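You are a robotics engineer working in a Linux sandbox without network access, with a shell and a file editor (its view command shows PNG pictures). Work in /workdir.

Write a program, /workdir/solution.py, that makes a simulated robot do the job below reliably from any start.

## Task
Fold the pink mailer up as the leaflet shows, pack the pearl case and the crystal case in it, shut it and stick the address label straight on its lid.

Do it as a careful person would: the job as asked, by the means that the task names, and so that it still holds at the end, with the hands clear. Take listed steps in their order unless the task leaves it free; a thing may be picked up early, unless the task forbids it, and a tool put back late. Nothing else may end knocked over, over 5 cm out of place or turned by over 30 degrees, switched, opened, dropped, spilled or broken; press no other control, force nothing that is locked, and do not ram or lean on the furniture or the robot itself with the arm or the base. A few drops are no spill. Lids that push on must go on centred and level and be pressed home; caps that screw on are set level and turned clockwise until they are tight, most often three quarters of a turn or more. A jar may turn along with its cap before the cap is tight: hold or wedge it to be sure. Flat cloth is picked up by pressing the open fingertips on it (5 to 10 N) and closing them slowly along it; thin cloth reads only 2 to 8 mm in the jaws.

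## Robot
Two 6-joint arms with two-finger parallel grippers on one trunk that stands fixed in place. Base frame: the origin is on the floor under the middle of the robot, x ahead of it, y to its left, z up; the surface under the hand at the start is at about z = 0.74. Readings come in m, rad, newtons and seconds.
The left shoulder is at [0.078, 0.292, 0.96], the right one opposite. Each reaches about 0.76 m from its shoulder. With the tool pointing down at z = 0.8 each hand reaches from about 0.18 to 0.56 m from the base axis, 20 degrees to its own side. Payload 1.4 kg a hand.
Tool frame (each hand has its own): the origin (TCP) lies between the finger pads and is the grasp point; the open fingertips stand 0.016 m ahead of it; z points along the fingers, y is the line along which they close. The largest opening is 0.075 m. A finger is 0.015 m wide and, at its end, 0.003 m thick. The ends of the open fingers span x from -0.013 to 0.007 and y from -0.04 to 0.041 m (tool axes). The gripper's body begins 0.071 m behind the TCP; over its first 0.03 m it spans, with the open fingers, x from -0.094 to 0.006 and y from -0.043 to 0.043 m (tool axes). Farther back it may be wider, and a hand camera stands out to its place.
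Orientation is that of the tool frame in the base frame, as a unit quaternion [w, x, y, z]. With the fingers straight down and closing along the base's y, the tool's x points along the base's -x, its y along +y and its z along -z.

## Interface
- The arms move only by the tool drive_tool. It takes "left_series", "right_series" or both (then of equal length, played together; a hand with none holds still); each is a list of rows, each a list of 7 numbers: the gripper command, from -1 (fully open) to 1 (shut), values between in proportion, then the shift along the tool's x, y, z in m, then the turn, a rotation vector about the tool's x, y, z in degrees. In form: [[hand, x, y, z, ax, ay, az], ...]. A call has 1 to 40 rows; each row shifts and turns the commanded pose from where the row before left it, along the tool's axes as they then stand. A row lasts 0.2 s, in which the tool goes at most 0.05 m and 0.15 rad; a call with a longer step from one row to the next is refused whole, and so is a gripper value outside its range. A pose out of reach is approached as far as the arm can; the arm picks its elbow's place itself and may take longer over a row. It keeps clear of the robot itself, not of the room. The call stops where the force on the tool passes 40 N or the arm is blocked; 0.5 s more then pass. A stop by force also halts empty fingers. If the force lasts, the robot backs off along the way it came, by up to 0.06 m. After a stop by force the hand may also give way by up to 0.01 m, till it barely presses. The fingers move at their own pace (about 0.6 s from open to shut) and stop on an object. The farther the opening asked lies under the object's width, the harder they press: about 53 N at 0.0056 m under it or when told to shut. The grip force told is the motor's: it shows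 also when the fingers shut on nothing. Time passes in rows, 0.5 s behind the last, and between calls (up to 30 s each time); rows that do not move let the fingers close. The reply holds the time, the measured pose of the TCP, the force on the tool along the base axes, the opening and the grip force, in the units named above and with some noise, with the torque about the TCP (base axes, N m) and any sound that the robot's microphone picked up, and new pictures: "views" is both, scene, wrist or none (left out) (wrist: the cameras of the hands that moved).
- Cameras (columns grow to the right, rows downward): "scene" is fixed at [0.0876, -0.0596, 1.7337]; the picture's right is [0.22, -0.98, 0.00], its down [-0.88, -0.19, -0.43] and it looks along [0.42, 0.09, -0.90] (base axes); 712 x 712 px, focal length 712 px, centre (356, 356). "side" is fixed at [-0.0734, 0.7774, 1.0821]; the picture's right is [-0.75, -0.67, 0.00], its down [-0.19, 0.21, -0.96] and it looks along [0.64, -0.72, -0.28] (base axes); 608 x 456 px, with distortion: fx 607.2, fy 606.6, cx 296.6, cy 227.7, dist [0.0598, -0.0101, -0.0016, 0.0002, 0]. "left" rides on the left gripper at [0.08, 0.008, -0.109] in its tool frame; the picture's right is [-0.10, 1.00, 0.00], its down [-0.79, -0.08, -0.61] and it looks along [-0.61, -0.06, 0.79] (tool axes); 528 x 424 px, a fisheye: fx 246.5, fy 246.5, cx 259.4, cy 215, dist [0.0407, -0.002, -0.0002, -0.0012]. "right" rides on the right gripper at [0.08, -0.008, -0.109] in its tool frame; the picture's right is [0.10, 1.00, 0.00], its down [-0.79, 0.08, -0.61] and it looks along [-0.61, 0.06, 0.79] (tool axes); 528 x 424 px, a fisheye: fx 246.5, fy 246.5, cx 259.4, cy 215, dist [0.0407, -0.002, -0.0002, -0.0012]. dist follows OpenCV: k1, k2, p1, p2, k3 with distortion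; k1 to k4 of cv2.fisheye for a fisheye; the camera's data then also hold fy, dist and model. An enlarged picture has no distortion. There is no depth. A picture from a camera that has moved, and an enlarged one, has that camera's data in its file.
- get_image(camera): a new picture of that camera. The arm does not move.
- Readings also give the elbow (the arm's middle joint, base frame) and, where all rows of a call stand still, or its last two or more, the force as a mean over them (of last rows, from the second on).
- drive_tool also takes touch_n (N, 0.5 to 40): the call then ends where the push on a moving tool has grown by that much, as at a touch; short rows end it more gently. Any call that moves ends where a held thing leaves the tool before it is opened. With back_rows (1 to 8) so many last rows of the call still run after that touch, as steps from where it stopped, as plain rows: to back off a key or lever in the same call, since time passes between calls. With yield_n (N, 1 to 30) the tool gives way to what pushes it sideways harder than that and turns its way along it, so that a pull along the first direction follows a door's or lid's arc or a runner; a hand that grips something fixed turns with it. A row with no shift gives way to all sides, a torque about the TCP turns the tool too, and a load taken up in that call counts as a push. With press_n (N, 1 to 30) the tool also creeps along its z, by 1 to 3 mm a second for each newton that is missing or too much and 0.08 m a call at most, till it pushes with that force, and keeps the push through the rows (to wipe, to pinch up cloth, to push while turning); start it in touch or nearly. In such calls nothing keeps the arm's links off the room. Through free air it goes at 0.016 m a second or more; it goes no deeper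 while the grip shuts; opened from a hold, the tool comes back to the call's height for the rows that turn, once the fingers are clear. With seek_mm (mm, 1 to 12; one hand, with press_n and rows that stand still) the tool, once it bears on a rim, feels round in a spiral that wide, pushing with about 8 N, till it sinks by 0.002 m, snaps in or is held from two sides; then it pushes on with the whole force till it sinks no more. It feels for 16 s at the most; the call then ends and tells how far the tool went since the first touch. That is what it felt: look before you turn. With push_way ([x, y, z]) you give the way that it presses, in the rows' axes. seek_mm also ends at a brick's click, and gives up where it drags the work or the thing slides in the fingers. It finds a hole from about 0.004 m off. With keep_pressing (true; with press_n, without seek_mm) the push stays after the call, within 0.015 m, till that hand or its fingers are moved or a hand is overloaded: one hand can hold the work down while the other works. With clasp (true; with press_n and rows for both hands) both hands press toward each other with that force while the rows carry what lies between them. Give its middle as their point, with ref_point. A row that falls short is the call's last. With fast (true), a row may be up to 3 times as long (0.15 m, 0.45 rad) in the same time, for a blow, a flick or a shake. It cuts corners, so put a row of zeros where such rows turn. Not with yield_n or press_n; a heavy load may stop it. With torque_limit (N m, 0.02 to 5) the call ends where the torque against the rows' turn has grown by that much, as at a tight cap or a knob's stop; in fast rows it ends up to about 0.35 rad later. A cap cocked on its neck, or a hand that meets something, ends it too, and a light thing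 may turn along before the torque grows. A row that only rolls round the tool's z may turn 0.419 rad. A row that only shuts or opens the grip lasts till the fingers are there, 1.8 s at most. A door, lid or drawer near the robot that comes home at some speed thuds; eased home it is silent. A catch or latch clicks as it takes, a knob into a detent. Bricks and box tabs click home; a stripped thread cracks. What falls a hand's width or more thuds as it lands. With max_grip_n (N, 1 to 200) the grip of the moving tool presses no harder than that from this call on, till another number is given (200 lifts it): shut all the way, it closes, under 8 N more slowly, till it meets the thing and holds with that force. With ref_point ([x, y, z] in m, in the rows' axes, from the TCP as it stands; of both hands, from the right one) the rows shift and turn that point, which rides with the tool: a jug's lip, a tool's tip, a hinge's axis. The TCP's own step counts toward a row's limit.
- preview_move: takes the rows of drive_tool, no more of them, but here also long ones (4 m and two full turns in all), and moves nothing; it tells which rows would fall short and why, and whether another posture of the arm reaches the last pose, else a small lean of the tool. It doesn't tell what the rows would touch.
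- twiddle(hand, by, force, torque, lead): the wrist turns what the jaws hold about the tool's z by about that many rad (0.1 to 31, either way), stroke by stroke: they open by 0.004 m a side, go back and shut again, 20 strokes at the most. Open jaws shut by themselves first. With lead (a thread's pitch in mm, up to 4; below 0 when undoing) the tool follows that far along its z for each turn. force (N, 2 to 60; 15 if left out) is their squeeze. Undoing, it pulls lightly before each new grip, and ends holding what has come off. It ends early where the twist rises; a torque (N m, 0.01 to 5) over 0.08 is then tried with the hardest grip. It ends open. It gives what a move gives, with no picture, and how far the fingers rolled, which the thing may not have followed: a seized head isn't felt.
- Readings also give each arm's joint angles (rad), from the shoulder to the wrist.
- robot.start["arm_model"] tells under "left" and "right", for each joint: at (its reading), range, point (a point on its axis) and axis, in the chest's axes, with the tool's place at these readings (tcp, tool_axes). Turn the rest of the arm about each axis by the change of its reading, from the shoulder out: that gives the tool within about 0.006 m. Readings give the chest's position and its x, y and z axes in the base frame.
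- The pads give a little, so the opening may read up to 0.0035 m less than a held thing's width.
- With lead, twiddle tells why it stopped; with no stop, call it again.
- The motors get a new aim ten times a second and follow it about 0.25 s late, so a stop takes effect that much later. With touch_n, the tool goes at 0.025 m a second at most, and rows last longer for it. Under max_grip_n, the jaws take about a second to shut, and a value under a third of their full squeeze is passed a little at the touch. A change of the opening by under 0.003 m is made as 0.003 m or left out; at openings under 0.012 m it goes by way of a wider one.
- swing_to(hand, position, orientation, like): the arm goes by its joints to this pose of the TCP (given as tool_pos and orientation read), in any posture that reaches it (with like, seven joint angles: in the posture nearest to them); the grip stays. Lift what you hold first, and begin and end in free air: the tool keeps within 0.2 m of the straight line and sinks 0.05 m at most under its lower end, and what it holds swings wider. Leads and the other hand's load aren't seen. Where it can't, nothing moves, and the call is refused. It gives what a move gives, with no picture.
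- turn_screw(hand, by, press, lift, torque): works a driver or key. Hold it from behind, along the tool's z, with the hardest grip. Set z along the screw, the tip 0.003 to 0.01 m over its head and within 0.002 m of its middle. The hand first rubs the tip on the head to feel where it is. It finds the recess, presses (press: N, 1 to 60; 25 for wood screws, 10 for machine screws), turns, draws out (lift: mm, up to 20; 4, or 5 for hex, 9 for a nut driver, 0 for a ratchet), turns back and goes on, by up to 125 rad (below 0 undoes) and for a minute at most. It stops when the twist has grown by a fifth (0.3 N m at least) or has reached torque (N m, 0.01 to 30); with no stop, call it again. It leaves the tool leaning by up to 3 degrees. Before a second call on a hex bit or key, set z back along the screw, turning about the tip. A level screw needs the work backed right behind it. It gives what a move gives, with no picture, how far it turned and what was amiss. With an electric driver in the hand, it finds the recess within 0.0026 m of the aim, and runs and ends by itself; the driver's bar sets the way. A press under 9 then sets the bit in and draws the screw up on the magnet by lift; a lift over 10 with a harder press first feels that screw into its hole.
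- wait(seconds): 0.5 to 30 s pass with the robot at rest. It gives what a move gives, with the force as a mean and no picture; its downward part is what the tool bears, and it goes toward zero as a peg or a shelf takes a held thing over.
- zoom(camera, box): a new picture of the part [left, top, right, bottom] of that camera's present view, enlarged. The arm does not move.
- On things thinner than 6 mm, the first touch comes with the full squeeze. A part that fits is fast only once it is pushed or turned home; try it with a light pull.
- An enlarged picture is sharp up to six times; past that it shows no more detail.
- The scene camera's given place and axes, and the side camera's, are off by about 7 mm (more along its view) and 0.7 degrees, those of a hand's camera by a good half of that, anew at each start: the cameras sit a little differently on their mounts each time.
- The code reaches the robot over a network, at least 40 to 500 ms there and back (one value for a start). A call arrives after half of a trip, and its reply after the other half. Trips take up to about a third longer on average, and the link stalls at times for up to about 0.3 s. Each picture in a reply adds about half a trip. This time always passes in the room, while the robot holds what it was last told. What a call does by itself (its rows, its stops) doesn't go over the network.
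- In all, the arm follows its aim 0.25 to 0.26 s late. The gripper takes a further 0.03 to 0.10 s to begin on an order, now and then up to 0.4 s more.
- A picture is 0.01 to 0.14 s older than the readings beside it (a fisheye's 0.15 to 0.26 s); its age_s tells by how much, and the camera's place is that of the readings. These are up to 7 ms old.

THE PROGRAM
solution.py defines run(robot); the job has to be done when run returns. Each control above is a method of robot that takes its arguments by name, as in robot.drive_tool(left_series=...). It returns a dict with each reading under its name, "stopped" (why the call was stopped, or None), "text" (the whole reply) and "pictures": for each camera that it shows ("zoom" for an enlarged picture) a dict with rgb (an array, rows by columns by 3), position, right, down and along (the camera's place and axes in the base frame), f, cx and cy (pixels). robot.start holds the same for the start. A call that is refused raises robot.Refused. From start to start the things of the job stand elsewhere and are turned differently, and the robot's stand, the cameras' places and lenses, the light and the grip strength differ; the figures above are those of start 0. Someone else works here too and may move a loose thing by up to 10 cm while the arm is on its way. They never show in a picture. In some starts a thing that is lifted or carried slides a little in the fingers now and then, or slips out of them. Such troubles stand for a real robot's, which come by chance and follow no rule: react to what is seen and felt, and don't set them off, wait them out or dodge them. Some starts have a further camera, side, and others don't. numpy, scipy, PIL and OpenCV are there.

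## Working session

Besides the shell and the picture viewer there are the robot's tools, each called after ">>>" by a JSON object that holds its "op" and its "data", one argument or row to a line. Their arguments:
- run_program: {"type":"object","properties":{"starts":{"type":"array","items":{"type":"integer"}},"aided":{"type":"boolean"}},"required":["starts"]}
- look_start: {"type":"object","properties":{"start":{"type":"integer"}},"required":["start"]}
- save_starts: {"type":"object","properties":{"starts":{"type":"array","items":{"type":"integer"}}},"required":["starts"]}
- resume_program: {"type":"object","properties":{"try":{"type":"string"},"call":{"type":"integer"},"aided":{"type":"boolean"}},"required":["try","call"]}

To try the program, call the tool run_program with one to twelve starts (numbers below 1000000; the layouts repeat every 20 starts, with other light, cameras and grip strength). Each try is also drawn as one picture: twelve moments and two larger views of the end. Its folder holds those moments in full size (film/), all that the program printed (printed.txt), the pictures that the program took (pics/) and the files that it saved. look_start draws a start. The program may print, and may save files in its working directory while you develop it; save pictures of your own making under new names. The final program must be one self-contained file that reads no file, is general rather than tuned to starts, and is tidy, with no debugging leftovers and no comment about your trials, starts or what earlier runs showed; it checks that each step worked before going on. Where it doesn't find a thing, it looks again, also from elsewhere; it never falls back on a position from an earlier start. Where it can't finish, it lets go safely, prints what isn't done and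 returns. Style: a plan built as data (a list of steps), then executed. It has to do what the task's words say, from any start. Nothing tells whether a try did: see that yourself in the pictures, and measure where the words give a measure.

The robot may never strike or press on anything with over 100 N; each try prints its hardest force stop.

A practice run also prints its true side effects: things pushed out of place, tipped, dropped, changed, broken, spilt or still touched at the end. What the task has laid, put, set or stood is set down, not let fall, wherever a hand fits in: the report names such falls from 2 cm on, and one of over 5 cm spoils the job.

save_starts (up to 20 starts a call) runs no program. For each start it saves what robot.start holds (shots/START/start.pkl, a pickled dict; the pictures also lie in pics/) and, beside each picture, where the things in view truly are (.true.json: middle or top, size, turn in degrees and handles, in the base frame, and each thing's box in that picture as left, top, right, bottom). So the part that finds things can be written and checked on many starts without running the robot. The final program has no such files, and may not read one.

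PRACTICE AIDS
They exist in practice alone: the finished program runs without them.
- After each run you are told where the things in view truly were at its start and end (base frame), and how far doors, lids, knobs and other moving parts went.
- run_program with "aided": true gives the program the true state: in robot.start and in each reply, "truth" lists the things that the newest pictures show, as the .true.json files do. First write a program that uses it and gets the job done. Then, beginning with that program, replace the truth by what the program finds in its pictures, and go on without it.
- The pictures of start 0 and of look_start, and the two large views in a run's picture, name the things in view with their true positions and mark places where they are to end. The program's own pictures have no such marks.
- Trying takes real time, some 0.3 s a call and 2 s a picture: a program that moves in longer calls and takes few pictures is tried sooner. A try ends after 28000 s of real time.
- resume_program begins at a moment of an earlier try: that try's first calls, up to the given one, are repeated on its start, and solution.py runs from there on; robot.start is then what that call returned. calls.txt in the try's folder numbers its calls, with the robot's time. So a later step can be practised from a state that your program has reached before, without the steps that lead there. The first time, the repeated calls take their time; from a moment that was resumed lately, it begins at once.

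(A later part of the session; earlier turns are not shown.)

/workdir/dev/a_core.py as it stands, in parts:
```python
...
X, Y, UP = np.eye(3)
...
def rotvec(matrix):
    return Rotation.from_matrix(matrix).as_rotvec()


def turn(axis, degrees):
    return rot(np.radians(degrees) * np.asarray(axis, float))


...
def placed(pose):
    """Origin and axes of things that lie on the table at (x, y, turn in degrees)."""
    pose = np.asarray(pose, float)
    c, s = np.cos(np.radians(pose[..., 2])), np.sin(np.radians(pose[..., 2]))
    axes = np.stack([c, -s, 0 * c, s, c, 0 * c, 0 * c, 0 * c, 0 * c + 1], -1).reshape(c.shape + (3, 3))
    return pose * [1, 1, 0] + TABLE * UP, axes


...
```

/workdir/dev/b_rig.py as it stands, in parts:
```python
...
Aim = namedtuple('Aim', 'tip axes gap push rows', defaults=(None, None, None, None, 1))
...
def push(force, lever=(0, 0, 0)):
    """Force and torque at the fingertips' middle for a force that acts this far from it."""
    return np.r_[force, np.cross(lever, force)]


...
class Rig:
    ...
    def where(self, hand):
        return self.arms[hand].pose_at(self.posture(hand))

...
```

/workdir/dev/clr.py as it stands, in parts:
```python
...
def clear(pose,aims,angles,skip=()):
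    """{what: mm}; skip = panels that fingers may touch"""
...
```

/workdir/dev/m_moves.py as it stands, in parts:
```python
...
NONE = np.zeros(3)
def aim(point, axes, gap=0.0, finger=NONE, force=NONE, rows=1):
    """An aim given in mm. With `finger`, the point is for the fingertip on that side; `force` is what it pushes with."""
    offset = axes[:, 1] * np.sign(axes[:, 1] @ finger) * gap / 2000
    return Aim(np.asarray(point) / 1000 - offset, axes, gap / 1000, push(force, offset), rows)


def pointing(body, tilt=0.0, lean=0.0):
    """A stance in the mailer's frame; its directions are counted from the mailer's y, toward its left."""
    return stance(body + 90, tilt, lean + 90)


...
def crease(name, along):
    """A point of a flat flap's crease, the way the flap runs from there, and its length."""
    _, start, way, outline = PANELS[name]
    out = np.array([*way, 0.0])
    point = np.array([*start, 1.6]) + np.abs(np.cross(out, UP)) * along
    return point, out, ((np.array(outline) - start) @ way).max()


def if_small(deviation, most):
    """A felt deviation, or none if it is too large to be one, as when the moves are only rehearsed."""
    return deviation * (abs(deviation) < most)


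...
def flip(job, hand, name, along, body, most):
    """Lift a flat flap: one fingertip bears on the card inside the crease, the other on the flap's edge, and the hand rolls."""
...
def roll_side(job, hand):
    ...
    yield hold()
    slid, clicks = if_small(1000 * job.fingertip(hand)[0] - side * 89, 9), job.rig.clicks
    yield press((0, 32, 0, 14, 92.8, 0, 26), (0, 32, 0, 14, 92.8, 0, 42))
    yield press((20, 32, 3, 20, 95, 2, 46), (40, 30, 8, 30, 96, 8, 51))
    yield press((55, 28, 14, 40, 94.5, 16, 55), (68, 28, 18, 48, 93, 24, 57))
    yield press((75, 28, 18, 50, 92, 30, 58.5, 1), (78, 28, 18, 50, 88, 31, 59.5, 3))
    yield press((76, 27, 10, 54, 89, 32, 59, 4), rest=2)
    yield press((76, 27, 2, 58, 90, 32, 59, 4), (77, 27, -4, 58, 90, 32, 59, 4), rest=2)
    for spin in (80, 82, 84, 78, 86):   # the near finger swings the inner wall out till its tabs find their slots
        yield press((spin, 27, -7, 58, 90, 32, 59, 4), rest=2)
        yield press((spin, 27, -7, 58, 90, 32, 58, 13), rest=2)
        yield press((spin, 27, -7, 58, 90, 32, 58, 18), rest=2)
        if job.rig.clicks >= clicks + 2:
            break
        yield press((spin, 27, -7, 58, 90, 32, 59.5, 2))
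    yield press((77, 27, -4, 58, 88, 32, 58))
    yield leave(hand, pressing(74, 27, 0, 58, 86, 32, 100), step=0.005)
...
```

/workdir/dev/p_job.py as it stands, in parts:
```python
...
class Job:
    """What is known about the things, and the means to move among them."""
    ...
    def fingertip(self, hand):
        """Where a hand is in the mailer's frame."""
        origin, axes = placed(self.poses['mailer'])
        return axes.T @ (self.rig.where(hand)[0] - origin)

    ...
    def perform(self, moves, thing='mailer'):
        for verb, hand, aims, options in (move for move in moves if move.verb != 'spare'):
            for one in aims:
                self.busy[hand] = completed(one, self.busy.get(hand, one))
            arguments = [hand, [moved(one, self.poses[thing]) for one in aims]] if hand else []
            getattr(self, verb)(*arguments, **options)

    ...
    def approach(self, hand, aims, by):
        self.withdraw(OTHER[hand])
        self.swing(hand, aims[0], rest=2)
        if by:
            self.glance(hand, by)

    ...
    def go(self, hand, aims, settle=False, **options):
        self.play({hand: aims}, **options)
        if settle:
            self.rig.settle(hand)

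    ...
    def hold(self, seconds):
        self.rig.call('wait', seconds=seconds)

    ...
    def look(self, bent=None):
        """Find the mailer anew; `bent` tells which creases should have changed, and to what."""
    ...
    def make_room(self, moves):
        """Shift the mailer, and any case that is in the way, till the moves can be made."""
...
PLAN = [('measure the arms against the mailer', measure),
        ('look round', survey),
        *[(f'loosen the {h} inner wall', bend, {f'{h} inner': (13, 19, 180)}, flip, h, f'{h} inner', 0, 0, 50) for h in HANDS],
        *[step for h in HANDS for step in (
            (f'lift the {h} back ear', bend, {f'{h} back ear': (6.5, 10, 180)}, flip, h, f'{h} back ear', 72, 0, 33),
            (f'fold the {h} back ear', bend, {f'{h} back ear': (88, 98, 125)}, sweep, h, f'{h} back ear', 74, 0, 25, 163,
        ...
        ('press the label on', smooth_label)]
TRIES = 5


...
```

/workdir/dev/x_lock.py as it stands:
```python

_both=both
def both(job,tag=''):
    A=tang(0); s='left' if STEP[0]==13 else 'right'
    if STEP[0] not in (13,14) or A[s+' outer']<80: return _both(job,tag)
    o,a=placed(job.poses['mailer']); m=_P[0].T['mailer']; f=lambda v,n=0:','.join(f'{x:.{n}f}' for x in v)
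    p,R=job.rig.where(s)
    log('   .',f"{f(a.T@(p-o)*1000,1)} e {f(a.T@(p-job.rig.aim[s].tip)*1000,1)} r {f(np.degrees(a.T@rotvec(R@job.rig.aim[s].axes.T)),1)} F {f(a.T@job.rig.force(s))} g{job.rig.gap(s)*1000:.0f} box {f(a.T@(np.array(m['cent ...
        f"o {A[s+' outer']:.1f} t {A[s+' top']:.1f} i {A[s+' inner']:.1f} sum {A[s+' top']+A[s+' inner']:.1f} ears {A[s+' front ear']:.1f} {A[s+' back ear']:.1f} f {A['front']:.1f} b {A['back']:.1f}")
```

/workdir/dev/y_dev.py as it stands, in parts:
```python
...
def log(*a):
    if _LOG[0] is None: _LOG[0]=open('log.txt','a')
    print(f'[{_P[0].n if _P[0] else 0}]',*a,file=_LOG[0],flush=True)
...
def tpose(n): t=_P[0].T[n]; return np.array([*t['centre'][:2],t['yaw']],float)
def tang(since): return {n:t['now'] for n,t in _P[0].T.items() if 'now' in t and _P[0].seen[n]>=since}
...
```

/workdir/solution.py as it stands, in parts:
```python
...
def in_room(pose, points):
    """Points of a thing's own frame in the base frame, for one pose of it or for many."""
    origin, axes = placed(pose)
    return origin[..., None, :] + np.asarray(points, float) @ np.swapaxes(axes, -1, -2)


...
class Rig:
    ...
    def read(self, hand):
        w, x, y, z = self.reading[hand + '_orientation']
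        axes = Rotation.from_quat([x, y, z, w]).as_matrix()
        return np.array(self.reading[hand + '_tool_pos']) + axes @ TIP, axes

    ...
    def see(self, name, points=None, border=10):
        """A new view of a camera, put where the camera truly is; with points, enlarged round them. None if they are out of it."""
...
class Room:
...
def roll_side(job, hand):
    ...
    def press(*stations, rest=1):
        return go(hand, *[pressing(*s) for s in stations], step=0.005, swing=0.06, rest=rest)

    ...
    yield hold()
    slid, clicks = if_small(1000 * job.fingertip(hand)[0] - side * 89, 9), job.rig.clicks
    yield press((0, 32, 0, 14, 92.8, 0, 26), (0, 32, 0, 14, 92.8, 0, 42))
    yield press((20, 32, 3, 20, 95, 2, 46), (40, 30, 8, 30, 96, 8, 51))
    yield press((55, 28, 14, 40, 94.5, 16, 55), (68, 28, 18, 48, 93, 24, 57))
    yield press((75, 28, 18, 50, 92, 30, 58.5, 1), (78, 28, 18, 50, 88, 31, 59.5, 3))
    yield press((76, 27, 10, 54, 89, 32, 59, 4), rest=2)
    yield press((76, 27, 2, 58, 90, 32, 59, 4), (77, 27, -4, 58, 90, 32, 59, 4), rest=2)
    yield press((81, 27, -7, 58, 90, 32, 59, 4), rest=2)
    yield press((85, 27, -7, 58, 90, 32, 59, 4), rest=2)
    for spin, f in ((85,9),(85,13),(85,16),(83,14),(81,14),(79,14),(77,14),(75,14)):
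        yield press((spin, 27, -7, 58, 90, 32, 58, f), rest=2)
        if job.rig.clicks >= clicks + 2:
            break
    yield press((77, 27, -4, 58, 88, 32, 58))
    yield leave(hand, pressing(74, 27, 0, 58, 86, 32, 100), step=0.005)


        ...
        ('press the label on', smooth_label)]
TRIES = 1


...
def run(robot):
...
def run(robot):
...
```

```bash
cd /workdir/dev; W=170 ./lg 069 | sed 's/| R [^|]*|/|/; s/    \. //' | sed -n '/^\[384/,$p'
```

```text
[384]-83.5,6.2,46.2 e -3.9,-2.4,-2.2 r -0.5,0.9,0.8 F -1,-1,5 g54 box -7.5,11.3,1.0 -0.8 o 90.3 t 45.3 i 117.8 sum 163.1 ears 90.0 90.0 f 84.5 b 91.4
[385]-85.5,6.2,44.5 e -2.0,-0.6,-1.3 r 0.0,0.1,1.1 F -1,-2,4 g58 box -7.5,11.3,1.0 -0.8 o 90.5 t 50.7 i 124.7 sum 175.4 ears 89.9 90.1 f 84.5 b 91.4
[386]-84.9,7.1,44.5 e 1.3,0.6,-1.1 r 0.6,-1.1,1.3 F 1,-0,4 g58 box -7.4,12.3,1.0 -0.8 o 90.5 t 53.0 i 124.3 sum 177.3 ears 90.0 90.2 f 84.5 b 91.4
[387]-84.9,8.0,44.1 e 3.3,1.7,-1.6 r 0.7,-1.7,1.5 F 1,1,3 g58 box -7.4,12.3,1.0 -0.8 o 90.5 t 55.2 i 123.6 sum 178.8 ears 90.0 90.0 f 84.5 b 91.4
[388]-86.2,7.1,41.8 e 2.0,0.9,-2.9 r 0.8,-1.3,1.1 F 1,-0,12 g58 box -7.4,12.3,1.0 -0.8 o 90.4 t 60.8 i 118.9 sum 179.7 ears 89.8 89.8 f 84.5 b 91.4
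[389]-86.5,6.4,40.3 e 1.7,0.1,-4.4 r 0.8,-1.1,1.1 F 1,-1,17 g59 box -7.4,12.3,1.0 -0.8 o 90.0 t 69.5 i 110.5 sum 180.0 ears 89.5 89.5 f 84.5 b 91.4
[390]-87.6,5.9,39.2 e 0.6,-0.4,-5.5 r 0.6,-1.0,1.1 F 2,-0,19 g59 box -7.4,12.3,1.0 -0.8 o 89.9 t 70.7 i 109.4 sum 180.1 ears 89.5 89.5 f 84.5 b 91.4
[391]-86.8,6.9,40.1 e 0.4,0.5,-4.5 r 0.7,-0.2,-0.2 F 2,-1,17 g59 box -7.4,12.3,1.0 -1.8 o 89.8 t 71.2 i 108.6 sum 179.8 ears 89.5 89.5 f 84.5 b 91.4
[392]-86.1,7.2,40.2 e 0.1,0.7,-4.3 r 0.3,0.2,-0.6 F 1,-1,16 g59 box -7.4,12.3,1.0 -1.8 o 89.7 t 71.9 i 107.1 sum 179.0 ears 89.5 89.5 f 84.5 b 91.4
[393]-85.4,7.2,40.0 e -0.2,0.6,-4.5 r 0.4,0.2,-0.9 F 2,-1,16 g59 box -7.4,12.3,1.0 -1.8 o 89.6 t 72.5 i 106.4 sum 178.9 ears 89.4 89.5 f 84.5 b 91.4
[394]-84.4,7.3,39.7 e -0.2,0.5,-4.8 r 0.3,0.3,-0.7 F 2,-1,18 g59 box -7.4,12.3,1.0 -1.8 o 89.6 t 73.0 i 106.0 sum 179.0 ears 89.4 89.5 f 84.5 b 91.4
[395]-83.3,8.0,39.8 e -0.1,1.0,-4.7 r 0.4,0.4,-0.6 F 2,-1,18 g59 box -7.4,12.3,1.0 -1.8 o 89.6 t 73.1 i 105.8 sum 178.9 ears 89.4 89.5 f 84.5 b 91.4
[396]-82.8,9.2,45.4 e -1.3,2.3,0.6 r 0.9,0.6,0.3 F 1,1,0 g58 box -8.4,12.3,1.0 -0.8 o 89.3 t 62.4 i 103.5 sum 165.9 ears 89.5 89.5 f 84.5 b 91.4
[397]-77.7,7.5,86.9 e -0.6,0.3,-0.5 r -0.1,0.5,-0.2 F 0,1,-1 g58 box -8.4,12.3,1.0 -1.8 o 89.3 t 41.7 i 75.1 sum 116.8 ears 85.8 89.3 f 84.5 b 91.4
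[400]-251.2,-14.4,200.5 e -0.6,-0.3,0.5 r 0.1,0.2,-0.2 F 1,-0,-0 g75 box -8.4,12.3,1.0 -1.8 o 89.3 t 41.7 i 75.1 sum 116.8 ears 85.8 89.3 f 84.5 b 91.4
[401]-251.2,-14.5,200.5 e -0.6,-0.4,0.5 r 0.1,0.2,-0.2 F -1,-0,0 g75 box -8.5,9.3,1.0 -0.8 o 89.3 t 41.7 i 70.6 sum 112.3 ears 85.8 89.3 f 84.4 b 47.1
[407]   look 375,1,-91 d3,2,-3 e-6,-6,-1.8 q0.75 b=47 lfe=95/86 lo=51 lt=40 li=73/71 rbe=68/94
[407]   TROUBLE the left outer stands at 51 degrees
[407] GIVEN UP
```

```bash
cd /workdir/dev; cat > exp1.py <<'E'
import sys,subprocess
subprocess.run('./bld -r 067_start20 13 -s 14 x_lock.py',shell=True)
s=open('/workdir/solution.py').read()
s=s.replace('\nTRIES = 5','\nTRIES = 1')
a=s.index("    for spin in (80, 82, 84, 78, 86):"); b=s.index("    yield press((77, 27, -4, 58, 88, 32, 58))")
s=s[:a]+'''    yield press((81, 27, -7, 58, 90, 32, 59, 4), rest=2)
    for spin, f in %s:
        yield press((spin, 27, -7, 58, 90, 32, 58, f), rest=2)
        if f>=18: job.rig.see('scene',in_room(job.poses['mailer'],[(-0.12,-0.06,0.0),(-0.05,0.06,0.06),(-0.12,0.06,0.06)])); job.rig.see('side',in_room(job.poses['mailer'],[(-0.12,-0.06,0.0),(-0.05,0.06,0.08),(-0.12,0.06,0.08)])); job.rig.see('left')
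        if job.rig.clicks >= clicks + 2:
            break
'''%sys.argv[1]+s[b:]
open('/workdir/solution.py','w').write(s)
E
python3 exp1.py "((85,4),(85,9),(85,13),(85,16),(85,19),(85,22),(85,25))"
```

```text
resume: try 067_start20 call 354
built 146766
```

>>> {"op": "resume_program", "data": {
  "try": "067_start20",
  "call": 354,
  "aided": true
}}

```text
start 20: the program ran to its end; ended at 879 s after 56 calls; force stops 0; side effects: none; picture: runs/070_start20/film.png
truly, at the start (base frame, m): pink mailer middle [0.447, 0.032, 0.741], turned -81.0 degrees; pearl case middle [0.569, 0.257, 0.748], turned 124.0 degrees; pink mailer inside top [0.451, 0.033, 0.742], turned -81.0 degrees; crystal case middle [0.394, 0.397, 0.748], turned -64.0 degrees; address label middle [0.506, -0.27, 0.815], turned -115.0 degrees; pink mailer right front ear middle [0.387, -0.09, 0.741], turned to -0.0 degrees (shut 90.0, open 0.0); pink mailer front wall middle [0.368, 0.02, 0.741], turned to 0.0 degrees (shut 90.0, open 0.0); pink mailer right outer wall middle [0.465, -0.086, 0.741], turned to -0.0 degrees (shut 90.0, open 0.0); pink mailer right wall top middle [0.469, -0.116, 0.741], turned to 0.0 degrees (shut 90.0, open 0.0); pink mailer right inner wall middle [0.474, -0.145, 0.741], turned to 0.0 degrees (shut 90.0, open 0.0); pink mailer right back ear middle [0.541, -0.067, 0.741], turned to 0.0 degrees (shut 90.0, open 0.0); pink mailer left front ear middle [0.353, 0.131, 0.741], turned to -0.0 degrees (shut 90.0, open 0.0); pink mailer back wall middle [0.525, 0.044, 0.741], turned to -0.0 degrees (shut 90.0, open 0.0); label feeder middle [0.544, -0.288, 0.777], turned -115.0 degrees; pink mailer left outer wall middle [0.429,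 0.15, 0.741], turned to -0.0 degrees (shut 90.0, open 0.0); pink mailer right lid wing middle [0.619, -0.045, 0.741], turned to 0.0 degrees (shut 90.0, open 0.0)
truly, at the end (base frame, m): pink mailer middle [0.38, 0.004, 0.741], turned -90.0 degrees; pearl case middle [0.569, 0.257, 0.748], turned 124.0 degrees; pink mailer inside top [0.384, 0.004, 0.742], turned -90.0 degrees; crystal case middle [0.394, 0.397, 0.748], turned -64.0 degrees; address label middle [0.506, -0.27, 0.815], turned -115.0 degrees; pink mailer right lid wing middle [0.432, -0.098, 0.848], turned to 0.0 degrees (shut 90.0, open 0.0); pink mailer left lid wing middle [0.433, 0.106, 0.848], turned to -0.3 degrees (shut 90.0, open 0.0); pink mailer right inner wall middle [0.379, -0.172, 0.753], turned to 23.0 degrees (shut 90.0, open 0.0); pink mailer left wall top middle [0.381, 0.094, 0.796], turned to 82.8 degrees (shut 90.0, open 0.0); pink mailer right wall top middle [0.38, -0.145, 0.742], turned to -0.0 degrees (shut 90.0, open 0.0); pink mailer right front ear middle [0.35, -0.09, 0.767], turned to 76.9 degrees (shut 90.0, open 0.0); pink mailer left outer wall middle [0.381, 0.097, 0.769], turned to 89.5 degrees (shut 90.0, open 0.0); pink mailer left front ear middle [0.351, 0.094, 0.767], turned to 89.5 degrees (shut 90.0, open 0.0); pink mailer right outer wall middle [0.38, -0.115, 0.742], turned to 0.7 degrees (shut 90.0, open 0.0); pink mailer left inner wall middle [0.381, 0.091, 0.77], turned to 96.4 degrees (shut 90.0, open 0.0); pink mailer right back ear middle [0.409, -0.083, 0.767], turned to 94.3 degrees (shut 90.0, open 0.0)
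truly, parts that move: pink mailer right front ear turns from 90 (shut) to 0 (open) degrees: -0 at the start, -0 to 95.3 on the way, 76.9 at the end; pink mailer front wall turns from 90 (shut) to 0 (open) degrees: 0 at the start, 0 to 89.8 on the way, 89.8 at the end; pink mailer right outer wall turns from 90 (shut) to 0 (open) degrees: -0 at the start, -0 to 1 on the way, 0.7 at the end; pink mailer right wall top turns from 90 (shut) to 0 (open) degrees: 0 at the start, 0 to 0 on the way, -0 at the end; pink mailer right inner wall turns from 90 (shut) to 0 (open) degrees: 0 at the start, 0 to 23 on the way, 23 at the end; pink mailer right back ear turns from 90 (shut) to 0 (open) degrees: 0 at the start, 0 to 96.3 on the way, 94.3 at the end; pink mailer left front ear turns from 90 (shut) to 0 (open) degrees: -0 at the start, -0 to 96.9 on the way, 89.5 at the end; pink mailer back wall turns from 90 (shut) to 0 (open) degrees: -0 at the start, -0 to 91.3 on the way, 90.8 at the end
```

```bash
cd /workdir/dev; W=170 ./lg 070 | sed 's/| R [^|]*|/|/; s/    \. //' | sed -n '/^\[384/,$p'; ls ../runs/070*/pics
```

```text
[384]-80.9,0.4,29.2 e 0.7,0.4,2.1 r 0.5,-0.4,0.1 F -1,1,2 g22 box -5.0,5.3,1.0 2.4 o 90.4 t 9.3 i 140.0 sum 149.3 ears 89.9 92.4 f 84.5 b 91.1
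[385]   !! ['stopped in row 4 (left hand): the held thing left the tool; the commanded pose is now the measured one']
[386]-84.4,-0.6,28.3 e 1.0,-0.6,0.9 r -0.4,-0.3,0.2 F -2,-2,2 g15 box -4.0,4.3,1.0 3.4 o 90.4 t 31.8 i 131.9 sum 163.7 ears 89.9 90.4 f 84.5 b 91.1
[387]-86.4,-0.2,27.2 e 2.1,-0.2,1.2 r -0.3,-0.5,0.3 F -1,-1,2 g11 box -4.0,4.3,1.0 3.4 o 90.5 t 42.1 i 128.6 sum 170.7 ears 89.9 90.1 f 84.5 b 91.1
[389]-84.5,-1.1,39.9 e 0.2,-1.1,-2.1 r -0.6,-0.1,-0.0 F -1,1,-2 g14 box -5.0,5.3,2.0 2.4 o 89.7 t 40.4 i 122.4 sum 162.8 ears 89.5 89.5 f 84.5 b 91.1
[390]-84.7,-1.5,46.3 e -1.9,-1.1,-1.5 r -0.4,0.5,0.6 F -0,-0,1 g30 box -5.0,5.3,2.0 2.4 o 88.7 t 37.5 i 117.1 sum 154.6 ears 89.3 89.4 f 84.5 b 91.1
[391]-81.0,4.5,50.9 e -0.9,0.1,1.1 r 0.1,0.4,0.6 F 2,1,0 g48 box -6.0,6.4,1.0 1.4 o 89.2 t 40.7 i 104.0 sum 144.7 ears 89.6 89.6 f 84.5 b 91.1
[392]-80.7,6.4,48.2 e -2.3,-3.0,-2.0 r -0.8,0.3,0.9 F -0,-1,6 g49 box -7.0,8.4,1.0 0.4 o 90.4 t 49.0 i 106.9 sum 155.9 ears 90.0 90.0 f 84.5 b 91.1
[393]-81.4,6.6,46.5 e -2.0,-2.0,-1.9 r -0.4,0.5,0.1 F -2,-2,6 g54 box -7.0,8.4,1.0 0.4 o 90.4 t 51.6 i 106.5 sum 158.1 ears 90.0 90.0 f 84.5 b 91.1
[394]-82.8,6.2,44.3 e 0.4,-0.7,-1.4 r 0.0,-0.2,0.3 F -1,-1,6 g58 box -7.0,9.4,1.0 0.4 o 90.0 t 53.6 i 118.1 sum 171.7 ears 89.7 90.0 f 84.5 b 91.1
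[395]-84.5,6.6,44.3 e 1.5,0.2,-1.2 r 0.3,-0.7,1.2 F 0,-0,3 g58 box -7.0,9.4,1.0 0.4 o 90.5 t 57.0 i 122.4 sum 179.4 ears 90.0 90.0 f 84.5 b 91.1
[396]-84.2,7.7,43.2 e 3.8,1.4,-1.5 r 0.8,-1.4,1.0 F 2,-1,6 g58 box -7.0,9.4,1.0 -0.6 o 90.4 t 61.3 i 118.4 sum 179.7 ears 89.8 89.8 f 84.5 b 91.1
[397]-84.9,5.8,40.4 e 3.0,-0.4,-4.3 r 0.4,-1.3,0.7 F 2,0,10 g58 box -7.0,9.4,1.0 -0.6 o 89.6 t 82.1 i 98.3 sum 180.4 ears 89.5 89.5 f 84.5 b 91.1
[398]   !! ['heard: click, click']
[398]-85.5,5.5,39.1 e 2.5,-0.7,-5.6 r 0.6,-1.5,0.6 F 3,0,16 g58 box -7.0,9.4,1.0 -0.6 o 89.6 t 84.2 i 96.2 sum 180.4 ears 89.4 89.5 f 84.5 b 91.1
[399]-82.3,8.5,44.0 e -1.1,1.7,-0.7 r 0.6,0.6,0.1 F -0,0,1 g58 box -7.0,9.4,1.0 -0.6 o 89.5 t 82.9 i 96.3 sum 179.2 ears 89.4 89.5 f 84.5 b 91.1
[400]-77.6,6.9,86.6 e -0.7,-0.2,-0.8 r -0.3,0.4,0.2 F 1,1,-0 g58 box -7.0,9.4,1.0 -0.6 o 89.5 t 82.9 i 96.3 sum 179.2 ears 89.4 89.5 f 84.5 b 91.1
[403]-250.5,-20.9,200.1 e -0.2,0.2,0.1 r 0.1,0.1,-0.1 F -0,1,1 g75 box -7.0,9.4,1.0 -0.6 o 89.5 t 82.9 i 96.3 sum 179.2 ears 89.4 89.5 f 87.7 b 91.3
[404]-250.5,-20.9,200.1 e -0.2,0.2,0.1 r 0.1,0.1,-0.1 F 0,1,0 g75 box -6.0,6.4,1.0 -0.6 o 89.5 t 82.8 i 96.3 sum 179.1 ears 89.4 89.5 f 89.8 b 90.8
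[410]   look 374,-3,-92 d1,-1,-2 e-6,-7,-1.5 q0.82 f=92 b=90 lfe=90 lo=90 lt=90/83 li=90/96 rfe=91/77 rbe=96
[410] END OK
406_zoom.json
406_zoom.png
407_zoom.json
407_zoom.png
408_zoom.json
408_zoom.png
409_left.json
409_left.png
410_zoom.json
410_zoom.png
411_zoom.json
411_zoom.png
412_left.json
412_left.png
413_zoom.json
413_zoom.png
414_zoom.json
414_zoom.png
415_left.json
415_left.png
417_right.json
417_right.png
427_left.json
427_left.png
428_zoom.json
428_zoom.png
429_zoom.json
429_zoom.png
431_left.json
431_left.png
461_left.json
461_left.png
462_right.json
462_right.png
463_zoom.json
463_zoom.png
464_zoom.json
464_zoom.png
```

```bash
cd /workdir/dev; f(){ W=200 ./lg $1 | awk -v a=$2 -v b=$3 '{n=substr($1,2)+0; if(n>=a&&n<=b)print}' | sed 's/    \. //' | cut -c1-130; echo; }; f 067_start26 172 216; f 067_start27 386 410;  f 067_start20 216 236
```

```text
[174]   look 299,4,-87 d0,6,-1 e1,0,1.3 q0.92 ri=25
[174] === step 4 lift the left back ear cpu 28
[176]   gL -0.5,1.0,0.0 q0.90
[180] l L -114,73,6 e 1,1,0 F 1.2,0.1,-0.2 g51  | box 0,-1,1 -1 t0 
[181] l L -105,74,1 e 4,2,-0 F -0.5,0.6,0.5 g51  | box 5,-1,1 -1 t0 
[182] l L -106,74,-2 e -1,2,-3 F -2.8,2.4,16.6 g51  | box 5,-1,1 -1 t0 
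[183] l L -106,74,-2 e -1,2,-3 F -2.2,2.1,17.7 g50  | box 5,-1,1 -1 t0 
[184] l L -98,74,8 e 3,2,-7 F 0.1,0.5,11.6 g31  | box 5,-1,1 -1 t0 lbe=5
[186] l L -102,74,5 e 1,2,-3 F 1.8,1.6,8.6 g31  | box 4,-1,1 -1 t0 
[187] l L -110,73,69 e -2,1,-1 F -0.2,0.8,-0.8 g60  | box 6,-2,1 -1 t0 
[192]   look 298,-1,-87 d-1,-6,-0 e1,1,1.1 q0.92 lbe=5
[192]   TROUBLE the left back ear stands at 5 degrees
[196]   look 298,-1,-87 d0,0,-0 e1,1,1.1 q0.92 
[198]   gL -1.1,1.3,0.0 q0.91
[202] l L -114,72,6 e 0,0,0 F -0.2,-0.8,0.6 g51  | box 1,-1,1 -1 t0 
[203] l L -106,74,1 e 4,2,-0 F -0.0,-0.1,-1.1 g51  | box 4,-1,1 -1 t0 
[204] l L -107,73,-2 e -1,1,-3 F -2.1,1.7,15.2 g51  | box 4,-1,1 -1 t0 
[205] l L -107,73,-2 e -1,1,-3 F -2.0,1.5,16.6 g49  | box 4,-1,1 -1 t0 lbe=8
[206] l L -101,72,11 e -1,0,-4 F 0.0,1.9,14.4 g44  | box 5,-1,1 -1 t0 lbe=44
[208] l L -105,73,7 e -3,1,-1 F 0.9,3.0,11.5 g44  | box 5,-1,1 -1 t0 lbe=28
[209] l L -108,71,69 e -1,-1,-0 F -0.4,0.0,-1.1 g56  | box 6,-2,1 -1 t0 lbe=20
[214]   look 297,-7,-87 d-1,-5,-0 e1,0,1.0 q0.92 lbe=19
[214] === step 5 fold the left back ear cpu 30
[216]   gL -0.8,1.1,0.0 q0.92

[390]   look 327,22,-131 d7,2,1 e-3,1,-0.2 q0.92 
[392]   gL -1.7,-0.9,0.0 q0.91
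[396] l L -60,-80,6 e 0,1,0 F 0.8,0.6,0.2 g57  | box -1,3,1 0 t0 li=22
[397] l L -58,-70,3 e 2,6,1 F 0.4,-0.6,0.8 g57  | box -3,9,1 -1 t0 
[398] l L -57,-72,-2 e 3,-3,-3 F 2.6,-2.9,17.2 g57  | box -3,9,1 -2 t0 
[399] l L -57,-71,-2 e 3,-2,-3 F 1.7,-1.8,17.2 g54  | box -3,9,1 -2 t0 
[400] l L -57,-59,8 e 3,5,-8 F 1.2,0.3,9.4 g32  | box -3,6,1 -1 t0 
[402] l L -57,-62,4 e 3,5,-5 F -0.5,2.7,4.5 g29  | box -3,5,1 -1 t0 
[403] l L -60,-72,70 e -0,1,-0 F -0.4,0.5,-1.0 g66  | box -4,6,1 -1 t0 
[408]   look 331,22,-132 d4,-0,-1 e-3,1,-0.4 q0.92 f=0
[408]   TROUBLE the front stands at 0 degrees

[217]   look 356,-1,-90 d16,-1,-0 e-5,-7,-1.4 q0.92 
[219]   gL -0.6,0.0,0.0 q0.85
[222] l L -60,-81,6 e 0,0,-0 F -0.7,-0.1,-0.9 g57  | box -7,5,1 1 t0 
[223] l L -60,-76,2 e -0,-0,0 F 0.6,-0.5,4.1 g57  | box -7,5,1 1 t0 
[224] l L -61,-78,-0 e -1,-2,-1 F 2.2,-2.1,21.7 g57  | box -7,5,1 1 t0 
[225] l L -61,-77,-0 e -1,-1,-1 F 3.6,-2.5,21.3 g56  | box -7,5,1 1 t0 
[226] l L -58,-67,11 e 2,3,-5 F 2.4,3.0,17.2 g34  | box -7,3,1 1 t0 f=7
[228] l L -59,-70,7 e 1,3,-3 F 2.2,1.7,12.6 g30  | box -7,3,1 1 t0 
[229] l L -60,-80,69 e -0,-1,-2 F -1.2,-1.3,-0.3 g66  | box -7,3,1 1 t0 
[234]   look 353,-0,-90 d-2,0,0 e-6,-6,-1.2 q0.92 f=8
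[234]   TROUBLE the front stands at 8 degrees
```

```bash
cd /workdir/dev; cat > x_flip.py <<'E'

Job.go=_go
def trial(job, hand, name, along, body, tilt, grip, press=12, wait=0):
    hinge, out, length = crease(name, along)
    inset, squeezed = 3, 0.03
    def axes(angle): return turn(np.cross(out, UP), angle) @ pointing(body)
    def heel(beyond, height, force=NONE, rows=1):
        return aim(hinge + out * (length + beyond) + (height - 1.6) * UP, axes(-4), length + inset, out, force, rows)
    def toe(angle, gap, force, height=0, rows=1):
        return aim(hinge - out * inset + height * UP, axes(angle), gap, -out, -force * UP, rows)
    def gap(): return length + min(if_small(job.rig.gap(hand) * 1000 - length, 9), inset)
    res=[]
    def note():
        o,a=placed(job.poses['mailer']); p,R=job.rig.where(hand); r=np.degrees(rotvec(a.T@R@pointing(body).T))@np.cross(out,UP)
        res.append(f"t{r:.1f} z{(p-o)[2]*1000:.1f} g{job.rig.gap(hand)*1000:.1f} a{tang(0)[name]:.1f}")
    yield go(hand, heel(3, 8), heel(3, 4), rest=2, settle=True, max_grip_n=200)
    yield go(hand, heel(3, 0, -2 * UP), heel(-2, 0, -2 * UP - 1.5 * out, 7), rest=1)
    hinge = hinge + out * if_small((job.fingertip(hand) - heel(0, 0).tip) @ out * 1000, 12)
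    yield go(hand, toe(tilt, length + inset, press)._replace(push=push(-press * UP)), rest=1); note()
    yield go(hand, Aim(gap=squeezed), rest=4, max_grip_n=grip); note()
    yield hold(2); note()
    span = gap()
    yield go(hand, *[toe(a, span, press)._replace(gap=squeezed) for a in (2,5)], rest=1); note()
    yield go(hand, toe(0, length+8, 3, 0, 2), toe(-2, length + inset+3, 0, 10, 3), max_grip_n=200)
    log(f'T {tilt} G {grip} |',' | '.join(res))
def exper(job):
    hand,name,along,body=ARGS
    job.make_room(flip(job,hand,name,along,body,32))
    for tilt,grip in TRIALS:
        hinge, out, length = crease(name, along)
        goal=aim(hinge + out * (length + 3) + 58 * UP, turn(np.cross(out, UP), -4) @ pointing(body), length + 3, out)
        job.perform([approach(hand,goal)])
        job.perform(trial(job,hand,name,along,body,tilt,grip))
        if tang(0)[name]>1:
            job.perform([go(hand,aim(hinge+out*(length-10)+30*UP,pointing(body),length+3,out),aim(hinge+out*(length-10),pointing(body),length+3,out,-3*UP),rest=3),go(hand,aim(hinge+out*(length-10)+30*UP,pointing(body),length+3,out))])
        job.busy.clear(); job.look()
def log_look(*a): pass
def log_glance(*a): pass
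E
cat > x_f1.py <<'E'
ARGS=('left','front',-60,-90); TRIALS=[(t,g) for g in (11,6) for t in (-0.5,-1.5,-2.2,-2.9,-3.6)]
PLAN[8]=('x',exper); TRIES=1
E
./bld -r 067_start27 8 -s 9 x_flip.py x_f1.py
```

```text
resume: try 067_start27 call 368
built 153996
```

>>> {"op": "resume_program", "data": {
  "try": "067_start27",
  "call": 368,
  "aided": true
}}

```text
start 27: the program ran to its end; ended at 1005 s after 178 calls; force stops 0; side effects: none; picture: runs/071_start27/film.png
truly, at the start (base frame, m): pink mailer middle [0.25, -0.116, 0.741], turned -114.0 degrees; pearl case middle [0.266, 0.149, 0.748], turned -55.0 degrees; pink mailer inside top [0.253, -0.117, 0.742], turned -114.0 degrees; crystal case middle [0.412, 0.093, 0.748], turned -143.0 degrees; address label middle [0.459, -0.461, 0.815], turned -64.0 degrees; pink mailer right lid wing middle [0.353, -0.274, 0.741], turned to 0.0 degrees (shut 90.0, open 0.0); pink mailer left front ear middle [0.224, 0.018, 0.741], turned to -0.0 degrees (shut 90.0, open 0.0); pink mailer left wall top middle [0.311, 0.021, 0.741], turned to 0.0 degrees (shut 90.0, open 0.0); pink mailer left inner wall middle [0.323, 0.048, 0.741], turned to 0.0 degrees (shut 90.0, open 0.0); pink mailer left outer wall middle [0.299, -0.007, 0.741], turned to -0.0 degrees (shut 90.0, open 0.0); pink mailer right back ear middle [0.275, -0.25, 0.741], turned to 0.0 degrees (shut 90.0, open 0.0); pink mailer lid middle [0.394, -0.18, 0.741], turned to -0.0 degrees (shut 90.0, open 0.0); pink mailer back wall middle [0.323, -0.148, 0.741], turned to -0.0 degrees (shut 90.0, open 0.0); pink mailer tuck flap middle [0.462, -0.211, 0.741], turned to -0.0 degrees (shut 90.0, open 0.0); pink mailer left back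 ear middle [0.367, -0.045, 0.741], turned to 0.0 degrees (shut 90.0, open 0.0); pink mailer right outer wall middle [0.201, -0.225, 0.741], turned to -0.0 degrees (shut 90.0, open 0.0)
truly, at the end (base frame, m): pink mailer middle [0.351, -0.037, 0.741], turned -142.0 degrees; pearl case middle [0.376, 0.351, 0.748], turned -79.0 degrees; pink mailer inside top [0.353, -0.04, 0.743], turned -142.0 degrees; crystal case middle [0.506, 0.251, 0.748], turned -179.0 degrees; address label middle [0.459, -0.461, 0.815], turned -64.0 degrees; pink mailer right lid wing middle [0.368, -0.225, 0.741], turned to 0.3 degrees (shut 90.0, open 0.0); pink mailer right back ear middle [0.33, -0.152, 0.764], turned to 93.5 degrees (shut 90.0, open 0.0); pink mailer left front ear middle [0.391, 0.093, 0.741], turned to 0.3 degrees (shut 90.0, open 0.0); pink mailer tuck flap middle [0.494, -0.22, 0.741], turned to 0.4 degrees (shut 90.0, open 0.0); pink mailer lid middle [0.448, -0.161, 0.741], turned to -0.0 degrees (shut 90.0, open 0.0); label feeder middle [0.498, -0.443, 0.777], turned -64.0 degrees; pink mailer right inner wall middle [0.212, -0.145, 0.753], turned to 25.5 degrees (shut 90.0, open 0.0); pink mailer left inner wall middle [0.49, 0.072, 0.751], turned to 22.7 degrees (shut 90.0, open 0.0); pink mailer back wall middle [0.4, -0.1, 0.741], turned to -0.0 degrees (shut 90.0, open 0.0); pink mailer right wall top middle [0.233, -0.129, 0.741], turned to 0.2 degrees (shut 90.0, open 0.0); pink mailer right outer wall middle [0.257, -0.11, 0.741], turned to 0.1 degrees (shut 90.0, open 0.0)
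truly, parts that move: pink mailer right lid wing turns from 90 (shut) to 0 (open) degrees: 0 at the start, 0 to 0.4 on the way, 0.3 at the end; pink mailer left front ear turns from 90 (shut) to 0 (open) degrees: -0 at the start, -0 to 0.3 on the way, 0.3 at the end; pink mailer left wall top turns from 90 (shut) to 0 (open) degrees: 0 at the start, -2.7 to 0.8 on the way, -0.9 at the end; pink mailer left inner wall turns from 90 (shut) to 0 (open) degrees: 0 at the start, 0 to 53.3 on the way, 22.7 at the end; pink mailer left outer wall turns from 90 (shut) to 0 (open) degrees: -0 at the start, -0.2 to 0.2 on the way, 0.1 at the end; pink mailer right back ear turns from 90 (shut) to 0 (open) degrees: 0 at the start, 0 to 158.3 on the way, 93.5 at the end; pink mailer lid turns from 90 (shut) to 0 (open) degrees: -0 at the start, -0.1 to 0.2 on the way, -0 at the end; pink mailer back wall turns from 90 (shut) to 0 (open) degrees: -0 at the start, -0.2 to 0.1 on the way, -0 at the end
```

```bash
cd /workdir/dev; W=170 ./lg 071 | grep -v '^\S* *\. '
```

```text
/workdir/runs/071_start27
[368] === step 8 x cpu 1
[368]   room [   0.307   -0.004 -101.58 ] -> [   0.32    0.02 -132.  ] rating 14
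[368]   drag mailer 9 of 9 [('left', array([0.29, 0.09, 0.74]), array([-1.,  0.,  0.])), ('right', array([ 0.49, -0.08,  0.74]), array([-1.,  0.,  0.]))]
[390] T -0.5 G 11 | t-0.3 z-1.2 g56.8 a0.2 | t-0.5 z-1.4 g53.8 a0.5 | t-0.5 z-1.4 g53.7 a0.5 | t3.9 z-0.1 g32.7 a0.3
[407] T -1.5 G 11 | t-0.9 z-2.0 g56.6 a0.1 | t-1.0 z-2.2 g55.5 a0.1 | t-1.0 z-2.2 g55.5 a0.1 | t5.5 z0.9 g55.4 a6.6
[423] T -2.2 G 11 | t-1.7 z-2.5 g56.9 a0.1 | t-1.7 z-2.5 g54.3 a0.1 | t-1.7 z-2.5 g54.2 a0.1 | t5.7 z1.3 g53.8 a7.7
[440] T -2.9 G 11 | t-2.4 z-2.9 g56.5 a0.0 | t-2.2 z-2.9 g48.5 a0.2 | t-2.2 z-2.9 g48.4 a0.2 | t6.8 z1.3 g48.4 a9.2
[457] T -3.6 G 11 | t-2.6 z-3.3 g56.6 a0.1 | t-2.2 z-3.1 g48.6 a0.1 | t-2.2 z-3.1 g48.5 a0.1 | t6.9 z1.3 g48.5 a9.2
[474] T -0.5 G 6 | t-0.0 z-2.0 g56.8 a0.1 | t0.1 z-1.8 g55.0 a0.2 | t0.1 z-1.8 g55.0 a0.2 | t4.5 z-0.3 g38.7 a0.3
[491] T -1.5 G 6 | t-0.8 z-2.5 g56.6 a0.1 | t-0.8 z-2.1 g46.6 a0.1 | t-0.8 z-2.1 g46.6 a0.1 | t6.2 z0.3 g35.7 a0.1
[508] T -2.2 G 6 | t-1.9 z-1.0 g56.3 a0.0 | t0.2 z-1.7 g32.3 a0.0 | t0.2 z-1.7 g28.8 a0.0 | t7.5 z0.8 g30.9 a0.1
[523] T -2.9 G 6 | t-2.3 z-3.4 g56.6 a-0.0 | t-1.7 z-3.3 g50.9 a0.5 | t-1.7 z-3.3 g50.9 a0.5 | t6.4 z0.6 g50.8 a8.6
[541] T -3.6 G 6 | t-2.8 z-1.3 g56.5 a-0.1 | t-0.4 z-2.2 g28.8 a-0.0 | t-0.4 z-2.2 g28.8 a-0.0 | t8.1 z0.7 g28.5 a0.1
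[546] END OK
```

```bash
cd /workdir/dev; cat > x_flip.py <<'E'

Job.go=_go
def trial(job, hand, name, along, body, tilt, grip, inset, beyond, press):
    hinge, out, length = crease(name, along)
    squeezed = 0.03; g0=min(length+inset+beyond,75)
    def axes(angle): return turn(np.cross(out, UP), angle) @ pointing(body)
    def heel(beyond, height, force=NONE, rows=1):
        return aim(hinge + out * (length + beyond) + (height - 1.6) * UP, axes(tilt), g0, out, force, rows)
    def toe(angle, gap, force, height=0, rows=1):
        return aim(hinge + out * (length-gap) + height * UP, axes(angle), gap, -out, -force * UP, rows)
    res=[]; b0=tpose('mailer')
    def note():
        o,a=placed(job.poses['mailer']); p,R=job.rig.where(hand); r=np.degrees(rotvec(a.T@R@pointing(body).T))@np.cross(out,UP)
        res.append(f"t{r:.1f} z{(p-o)[2]*1000:.1f} g{job.rig.gap(hand)*1000:.1f} b{(a.T@((tpose('mailer')-b0)*[1000,1000,0]))@out:.0f} a{tang(0)[name]:.1f}")
    yield go(hand, heel(beyond, 8), heel(beyond, 4), rest=2, settle=True, max_grip_n=200)
    yield go(hand, heel(beyond, 0, rows=2), heel(beyond, 0, -press * UP), rest=1); note()
    yield go(hand, Aim(gap=squeezed), rest=6, max_grip_n=grip); note()
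    span = job.rig.gap(hand)*1000
    hinge = hinge + out*beyond
    yield go(hand, *[toe(a, span, press)._replace(gap=squeezed) for a in (-1.5,0,2,5)], rest=1); note()
    yield go(hand, toe(0, span, 3, 0, 2)._replace(gap=min(span+8,75)/1000), heel(beyond+3,10,rows=3), max_grip_n=200)
    log(f'T {tilt} G {grip} P {press} |',' | '.join(res))
def exper(job):
    hand,name,along,body=ARGS
    job.make_room(flip(job,hand,name,along,body,32))
    for tr in TRIALS:
        hinge, out, length = crease(name, along)
        goal=aim(hinge + out * (length + 3) + 58 * UP, turn(np.cross(out, UP), -4) @ pointing(body), length + 3, out)
        job.perform([approach(hand,goal)])
        job.perform(trial(job,hand,name,along,body,*tr))
        if tang(0)[name]>1:
            job.perform([go(hand,aim(hinge+out*(length-10)+30*UP,pointing(body),length+3,out),aim(hinge+out*(length-10),pointing(body),length+3,out,-3*UP),rest=3),go(hand,aim(hinge+out*(length-10)+30*UP,pointing(body),length+3,out))])
        job.busy.clear(); job.look()
def log_look(*a): pass
def log_glance(*a): pass
E
cat > x_f1.py <<'E'
ARGS=('left','front',-60,-90); TRIALS=[(t,g,14,2.5,p) for g,p in ((11,12),(7,16)) for t in (-0.5,-1.2,-1.9,-2.6,-3.3,-4.0)]
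PLAN[8]=('x',exper); TRIES=1
E
./bld -r 067_start27 8 -s 9 x_flip.py x_f1.py
```

```text
resume: try 067_start27 call 368
built 153895
```

>>> {"op": "resume_program", "data": {
  "try": "067_start27",
  "call": 368,
  "aided": true
}}

```text
start 27: the program ran to its end; ended at 1020 s after 184 calls; force stops 0; side effects: none; picture: runs/072_start27/film.png
truly, at the start (base frame, m): pink mailer middle [0.25, -0.116, 0.741], turned -114.0 degrees; pearl case middle [0.266, 0.149, 0.748], turned -55.0 degrees; pink mailer inside top [0.253, -0.117, 0.742], turned -114.0 degrees; crystal case middle [0.412, 0.093, 0.748], turned -143.0 degrees; address label middle [0.459, -0.461, 0.815], turned -64.0 degrees; pink mailer right lid wing middle [0.353, -0.274, 0.741], turned to 0.0 degrees (shut 90.0, open 0.0); pink mailer left front ear middle [0.224, 0.018, 0.741], turned to -0.0 degrees (shut 90.0, open 0.0); pink mailer left wall top middle [0.311, 0.021, 0.741], turned to 0.0 degrees (shut 90.0, open 0.0); pink mailer left inner wall middle [0.323, 0.048, 0.741], turned to 0.0 degrees (shut 90.0, open 0.0); pink mailer left outer wall middle [0.299, -0.007, 0.741], turned to -0.0 degrees (shut 90.0, open 0.0); pink mailer right back ear middle [0.275, -0.25, 0.741], turned to 0.0 degrees (shut 90.0, open 0.0); pink mailer lid middle [0.394, -0.18, 0.741], turned to -0.0 degrees (shut 90.0, open 0.0); pink mailer back wall middle [0.323, -0.148, 0.741], turned to -0.0 degrees (shut 90.0, open 0.0); pink mailer tuck flap middle [0.462, -0.211, 0.741], turned to -0.0 degrees (shut 90.0, open 0.0); pink mailer left back ear middle [0.367, -0.045, 0.741], turned to 0.0 degrees (shut 90.0, open 0.0); pink mailer right outer wall middle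 [0.201, -0.225, 0.741], turned to -0.0 degrees (shut 90.0, open 0.0)
truly, at the end (base frame, m): pink mailer middle [0.305, 0.015, 0.741], turned -132.0 degrees; pearl case middle [0.376, 0.351, 0.748], turned -79.0 degrees; pink mailer inside top [0.308, 0.012, 0.743], turned -132.0 degrees; crystal case middle [0.506, 0.251, 0.748], turned -179.0 degrees; address label middle [0.459, -0.461, 0.815], turned -64.0 degrees; pink mailer right lid wing middle [0.355, -0.167, 0.741], turned to 0.4 degrees (shut 90.0, open 0.0); pink mailer right back ear middle [0.305, -0.102, 0.764], turned to 93.5 degrees (shut 90.0, open 0.0); pink mailer left front ear middle [0.321, 0.15, 0.741], turned to 0.2 degrees (shut 90.0, open 0.0); pink mailer left inner wall middle [0.423, 0.147, 0.751], turned to 22.7 degrees (shut 90.0, open 0.0); pink mailer left wall top middle [0.405, 0.127, 0.741], turned to -0.9 degrees (shut 90.0, open 0.0); pink mailer tuck flap middle [0.478, -0.14, 0.741], turned to 0.4 degrees (shut 90.0, open 0.0); pink mailer lid middle [0.422, -0.09, 0.741], turned to 0.0 degrees (shut 90.0, open 0.0); pink mailer left outer wall middle [0.385, 0.104, 0.741], turned to 0.1 degrees (shut 90.0, open 0.0); pink mailer right inner wall middle [0.187, -0.116, 0.753], turned to 25.5 degrees (shut 90.0, open 0.0); pink mailer back wall middle [0.364, -0.038, 0.741], turned to -0.1 degrees (shut 90.0, open 0.0); pink mailer right wall top middle [0.205, -0.096, 0.741], turned to 0.2 degrees (shut 90.0, open 0.0)
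truly, parts that move: pink mailer right lid wing turns from 90 (shut) to 0 (open) degrees: 0 at the start, 0 to 0.4 on the way, 0.4 at the end; pink mailer left front ear turns from 90 (shut) to 0 (open) degrees: -0 at the start, -0 to 0.2 on the way, 0.2 at the end; pink mailer left wall top turns from 90 (shut) to 0 (open) degrees: 0 at the start, -2.2 to 0.3 on the way, -0.9 at the end; pink mailer left inner wall turns from 90 (shut) to 0 (open) degrees: 0 at the start, 0 to 24.8 on the way, 22.7 at the end; pink mailer left outer wall turns from 90 (shut) to 0 (open) degrees: -0 at the start, -0 to 0.3 on the way, 0.1 at the end; pink mailer right back ear turns from 90 (shut) to 0 (open) degrees: 0 at the start, 0 to 94 on the way, 93.5 at the end; pink mailer lid turns from 90 (shut) to 0 (open) degrees: -0 at the start, -0 to 0.1 on the way, 0 at the end; pink mailer back wall turns from 90 (shut) to 0 (open) degrees: -0 at the start, -0.2 to -0 on the way, -0.1 at the end
```

```bash
cd /workdir/dev; W=170 ./lg 072 | grep -v '^\S* *\. ' | tail -n +5
```

```text
[389] T -0.5 G 11 P 12 | t-0.5 z-1.0 g69.7 b0 a0.3 | t-1.0 z-1.4 g63.8 b0 a0.5 | t4.2 z1.3 g61.6 b0 a6.4
[404] T -1.2 G 11 P 12 | t-1.7 z-1.8 g70.3 b0 a0.3 | t-1.9 z-1.9 g66.7 b1 a0.4 | t4.4 z1.2 g64.9 b1 a7.5
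[417] T -1.9 G 11 P 12 | t-1.7 z-1.6 g70.7 b0 a0.2 | t-1.9 z-1.6 g64.0 b1 a0.1 | t4.3 z1.4 g51.0 b2 a0.3
[432] T -2.6 G 11 P 12 | t-2.3 z-1.2 g69.8 b0 a0.3 | t-2.1 z-1.6 g58.4 b1 a0.4 | t4.8 z1.4 g54.5 b1 a7.1
[445] T -3.3 G 11 P 12 | t-2.6 z-1.1 g69.8 b0 a0.2 | t-2.3 z-1.5 g50.5 b0 a0.2 | t4.6 z1.2 g48.6 b0 a6.5
[459] T -4.0 G 11 P 12 | t-3.5 z-0.9 g70.3 b0 a0.1 | t-2.4 z-1.6 g49.8 b1 a0.1 | t4.2 z0.9 g49.8 b1 a6.1
[474] T -0.5 G 7 P 16 | t-0.6 z-2.0 g70.2 b0 a0.1 | t-1.3 z-2.3 g65.3 b0 a0.2 | t5.0 z-0.2 g61.6 b0 a6.9
[489] T -1.2 G 7 P 16 | t-1.3 z-2.1 g69.6 b0 a0.3 | t-1.7 z-2.3 g65.7 b0 a0.3 | t4.7 z0.6 g65.1 b0 a6.8
[504] T -1.9 G 7 P 16 | t-1.6 z-2.5 g70.7 b0 a0.3 | t-1.5 z-2.3 g64.1 b0 a0.6 | t5.3 z0.3 g64.0 b0 a7.9
[519] T -2.6 G 7 P 16 | t-2.4 z-1.9 g69.7 b0 a0.1 | t-1.8 z-2.1 g58.0 b2 a0.3 | t4.9 z0.4 g57.8 b2 a6.9
[532] T -3.3 G 7 P 16 | t-2.7 z-1.5 g70.4 b0 a0.3 | t-2.1 z-2.2 g56.6 b1 a0.2 | t5.6 z-0.0 g56.3 b1 a7.4
[547] T -4.0 G 7 P 16 | t-3.5 z-1.0 g69.7 b0 a0.3 | t-2.2 z-2.0 g51.9 b2 a0.1 | t5.3 z0.0 g51.8 b2 a6.6
[552] END OK
```

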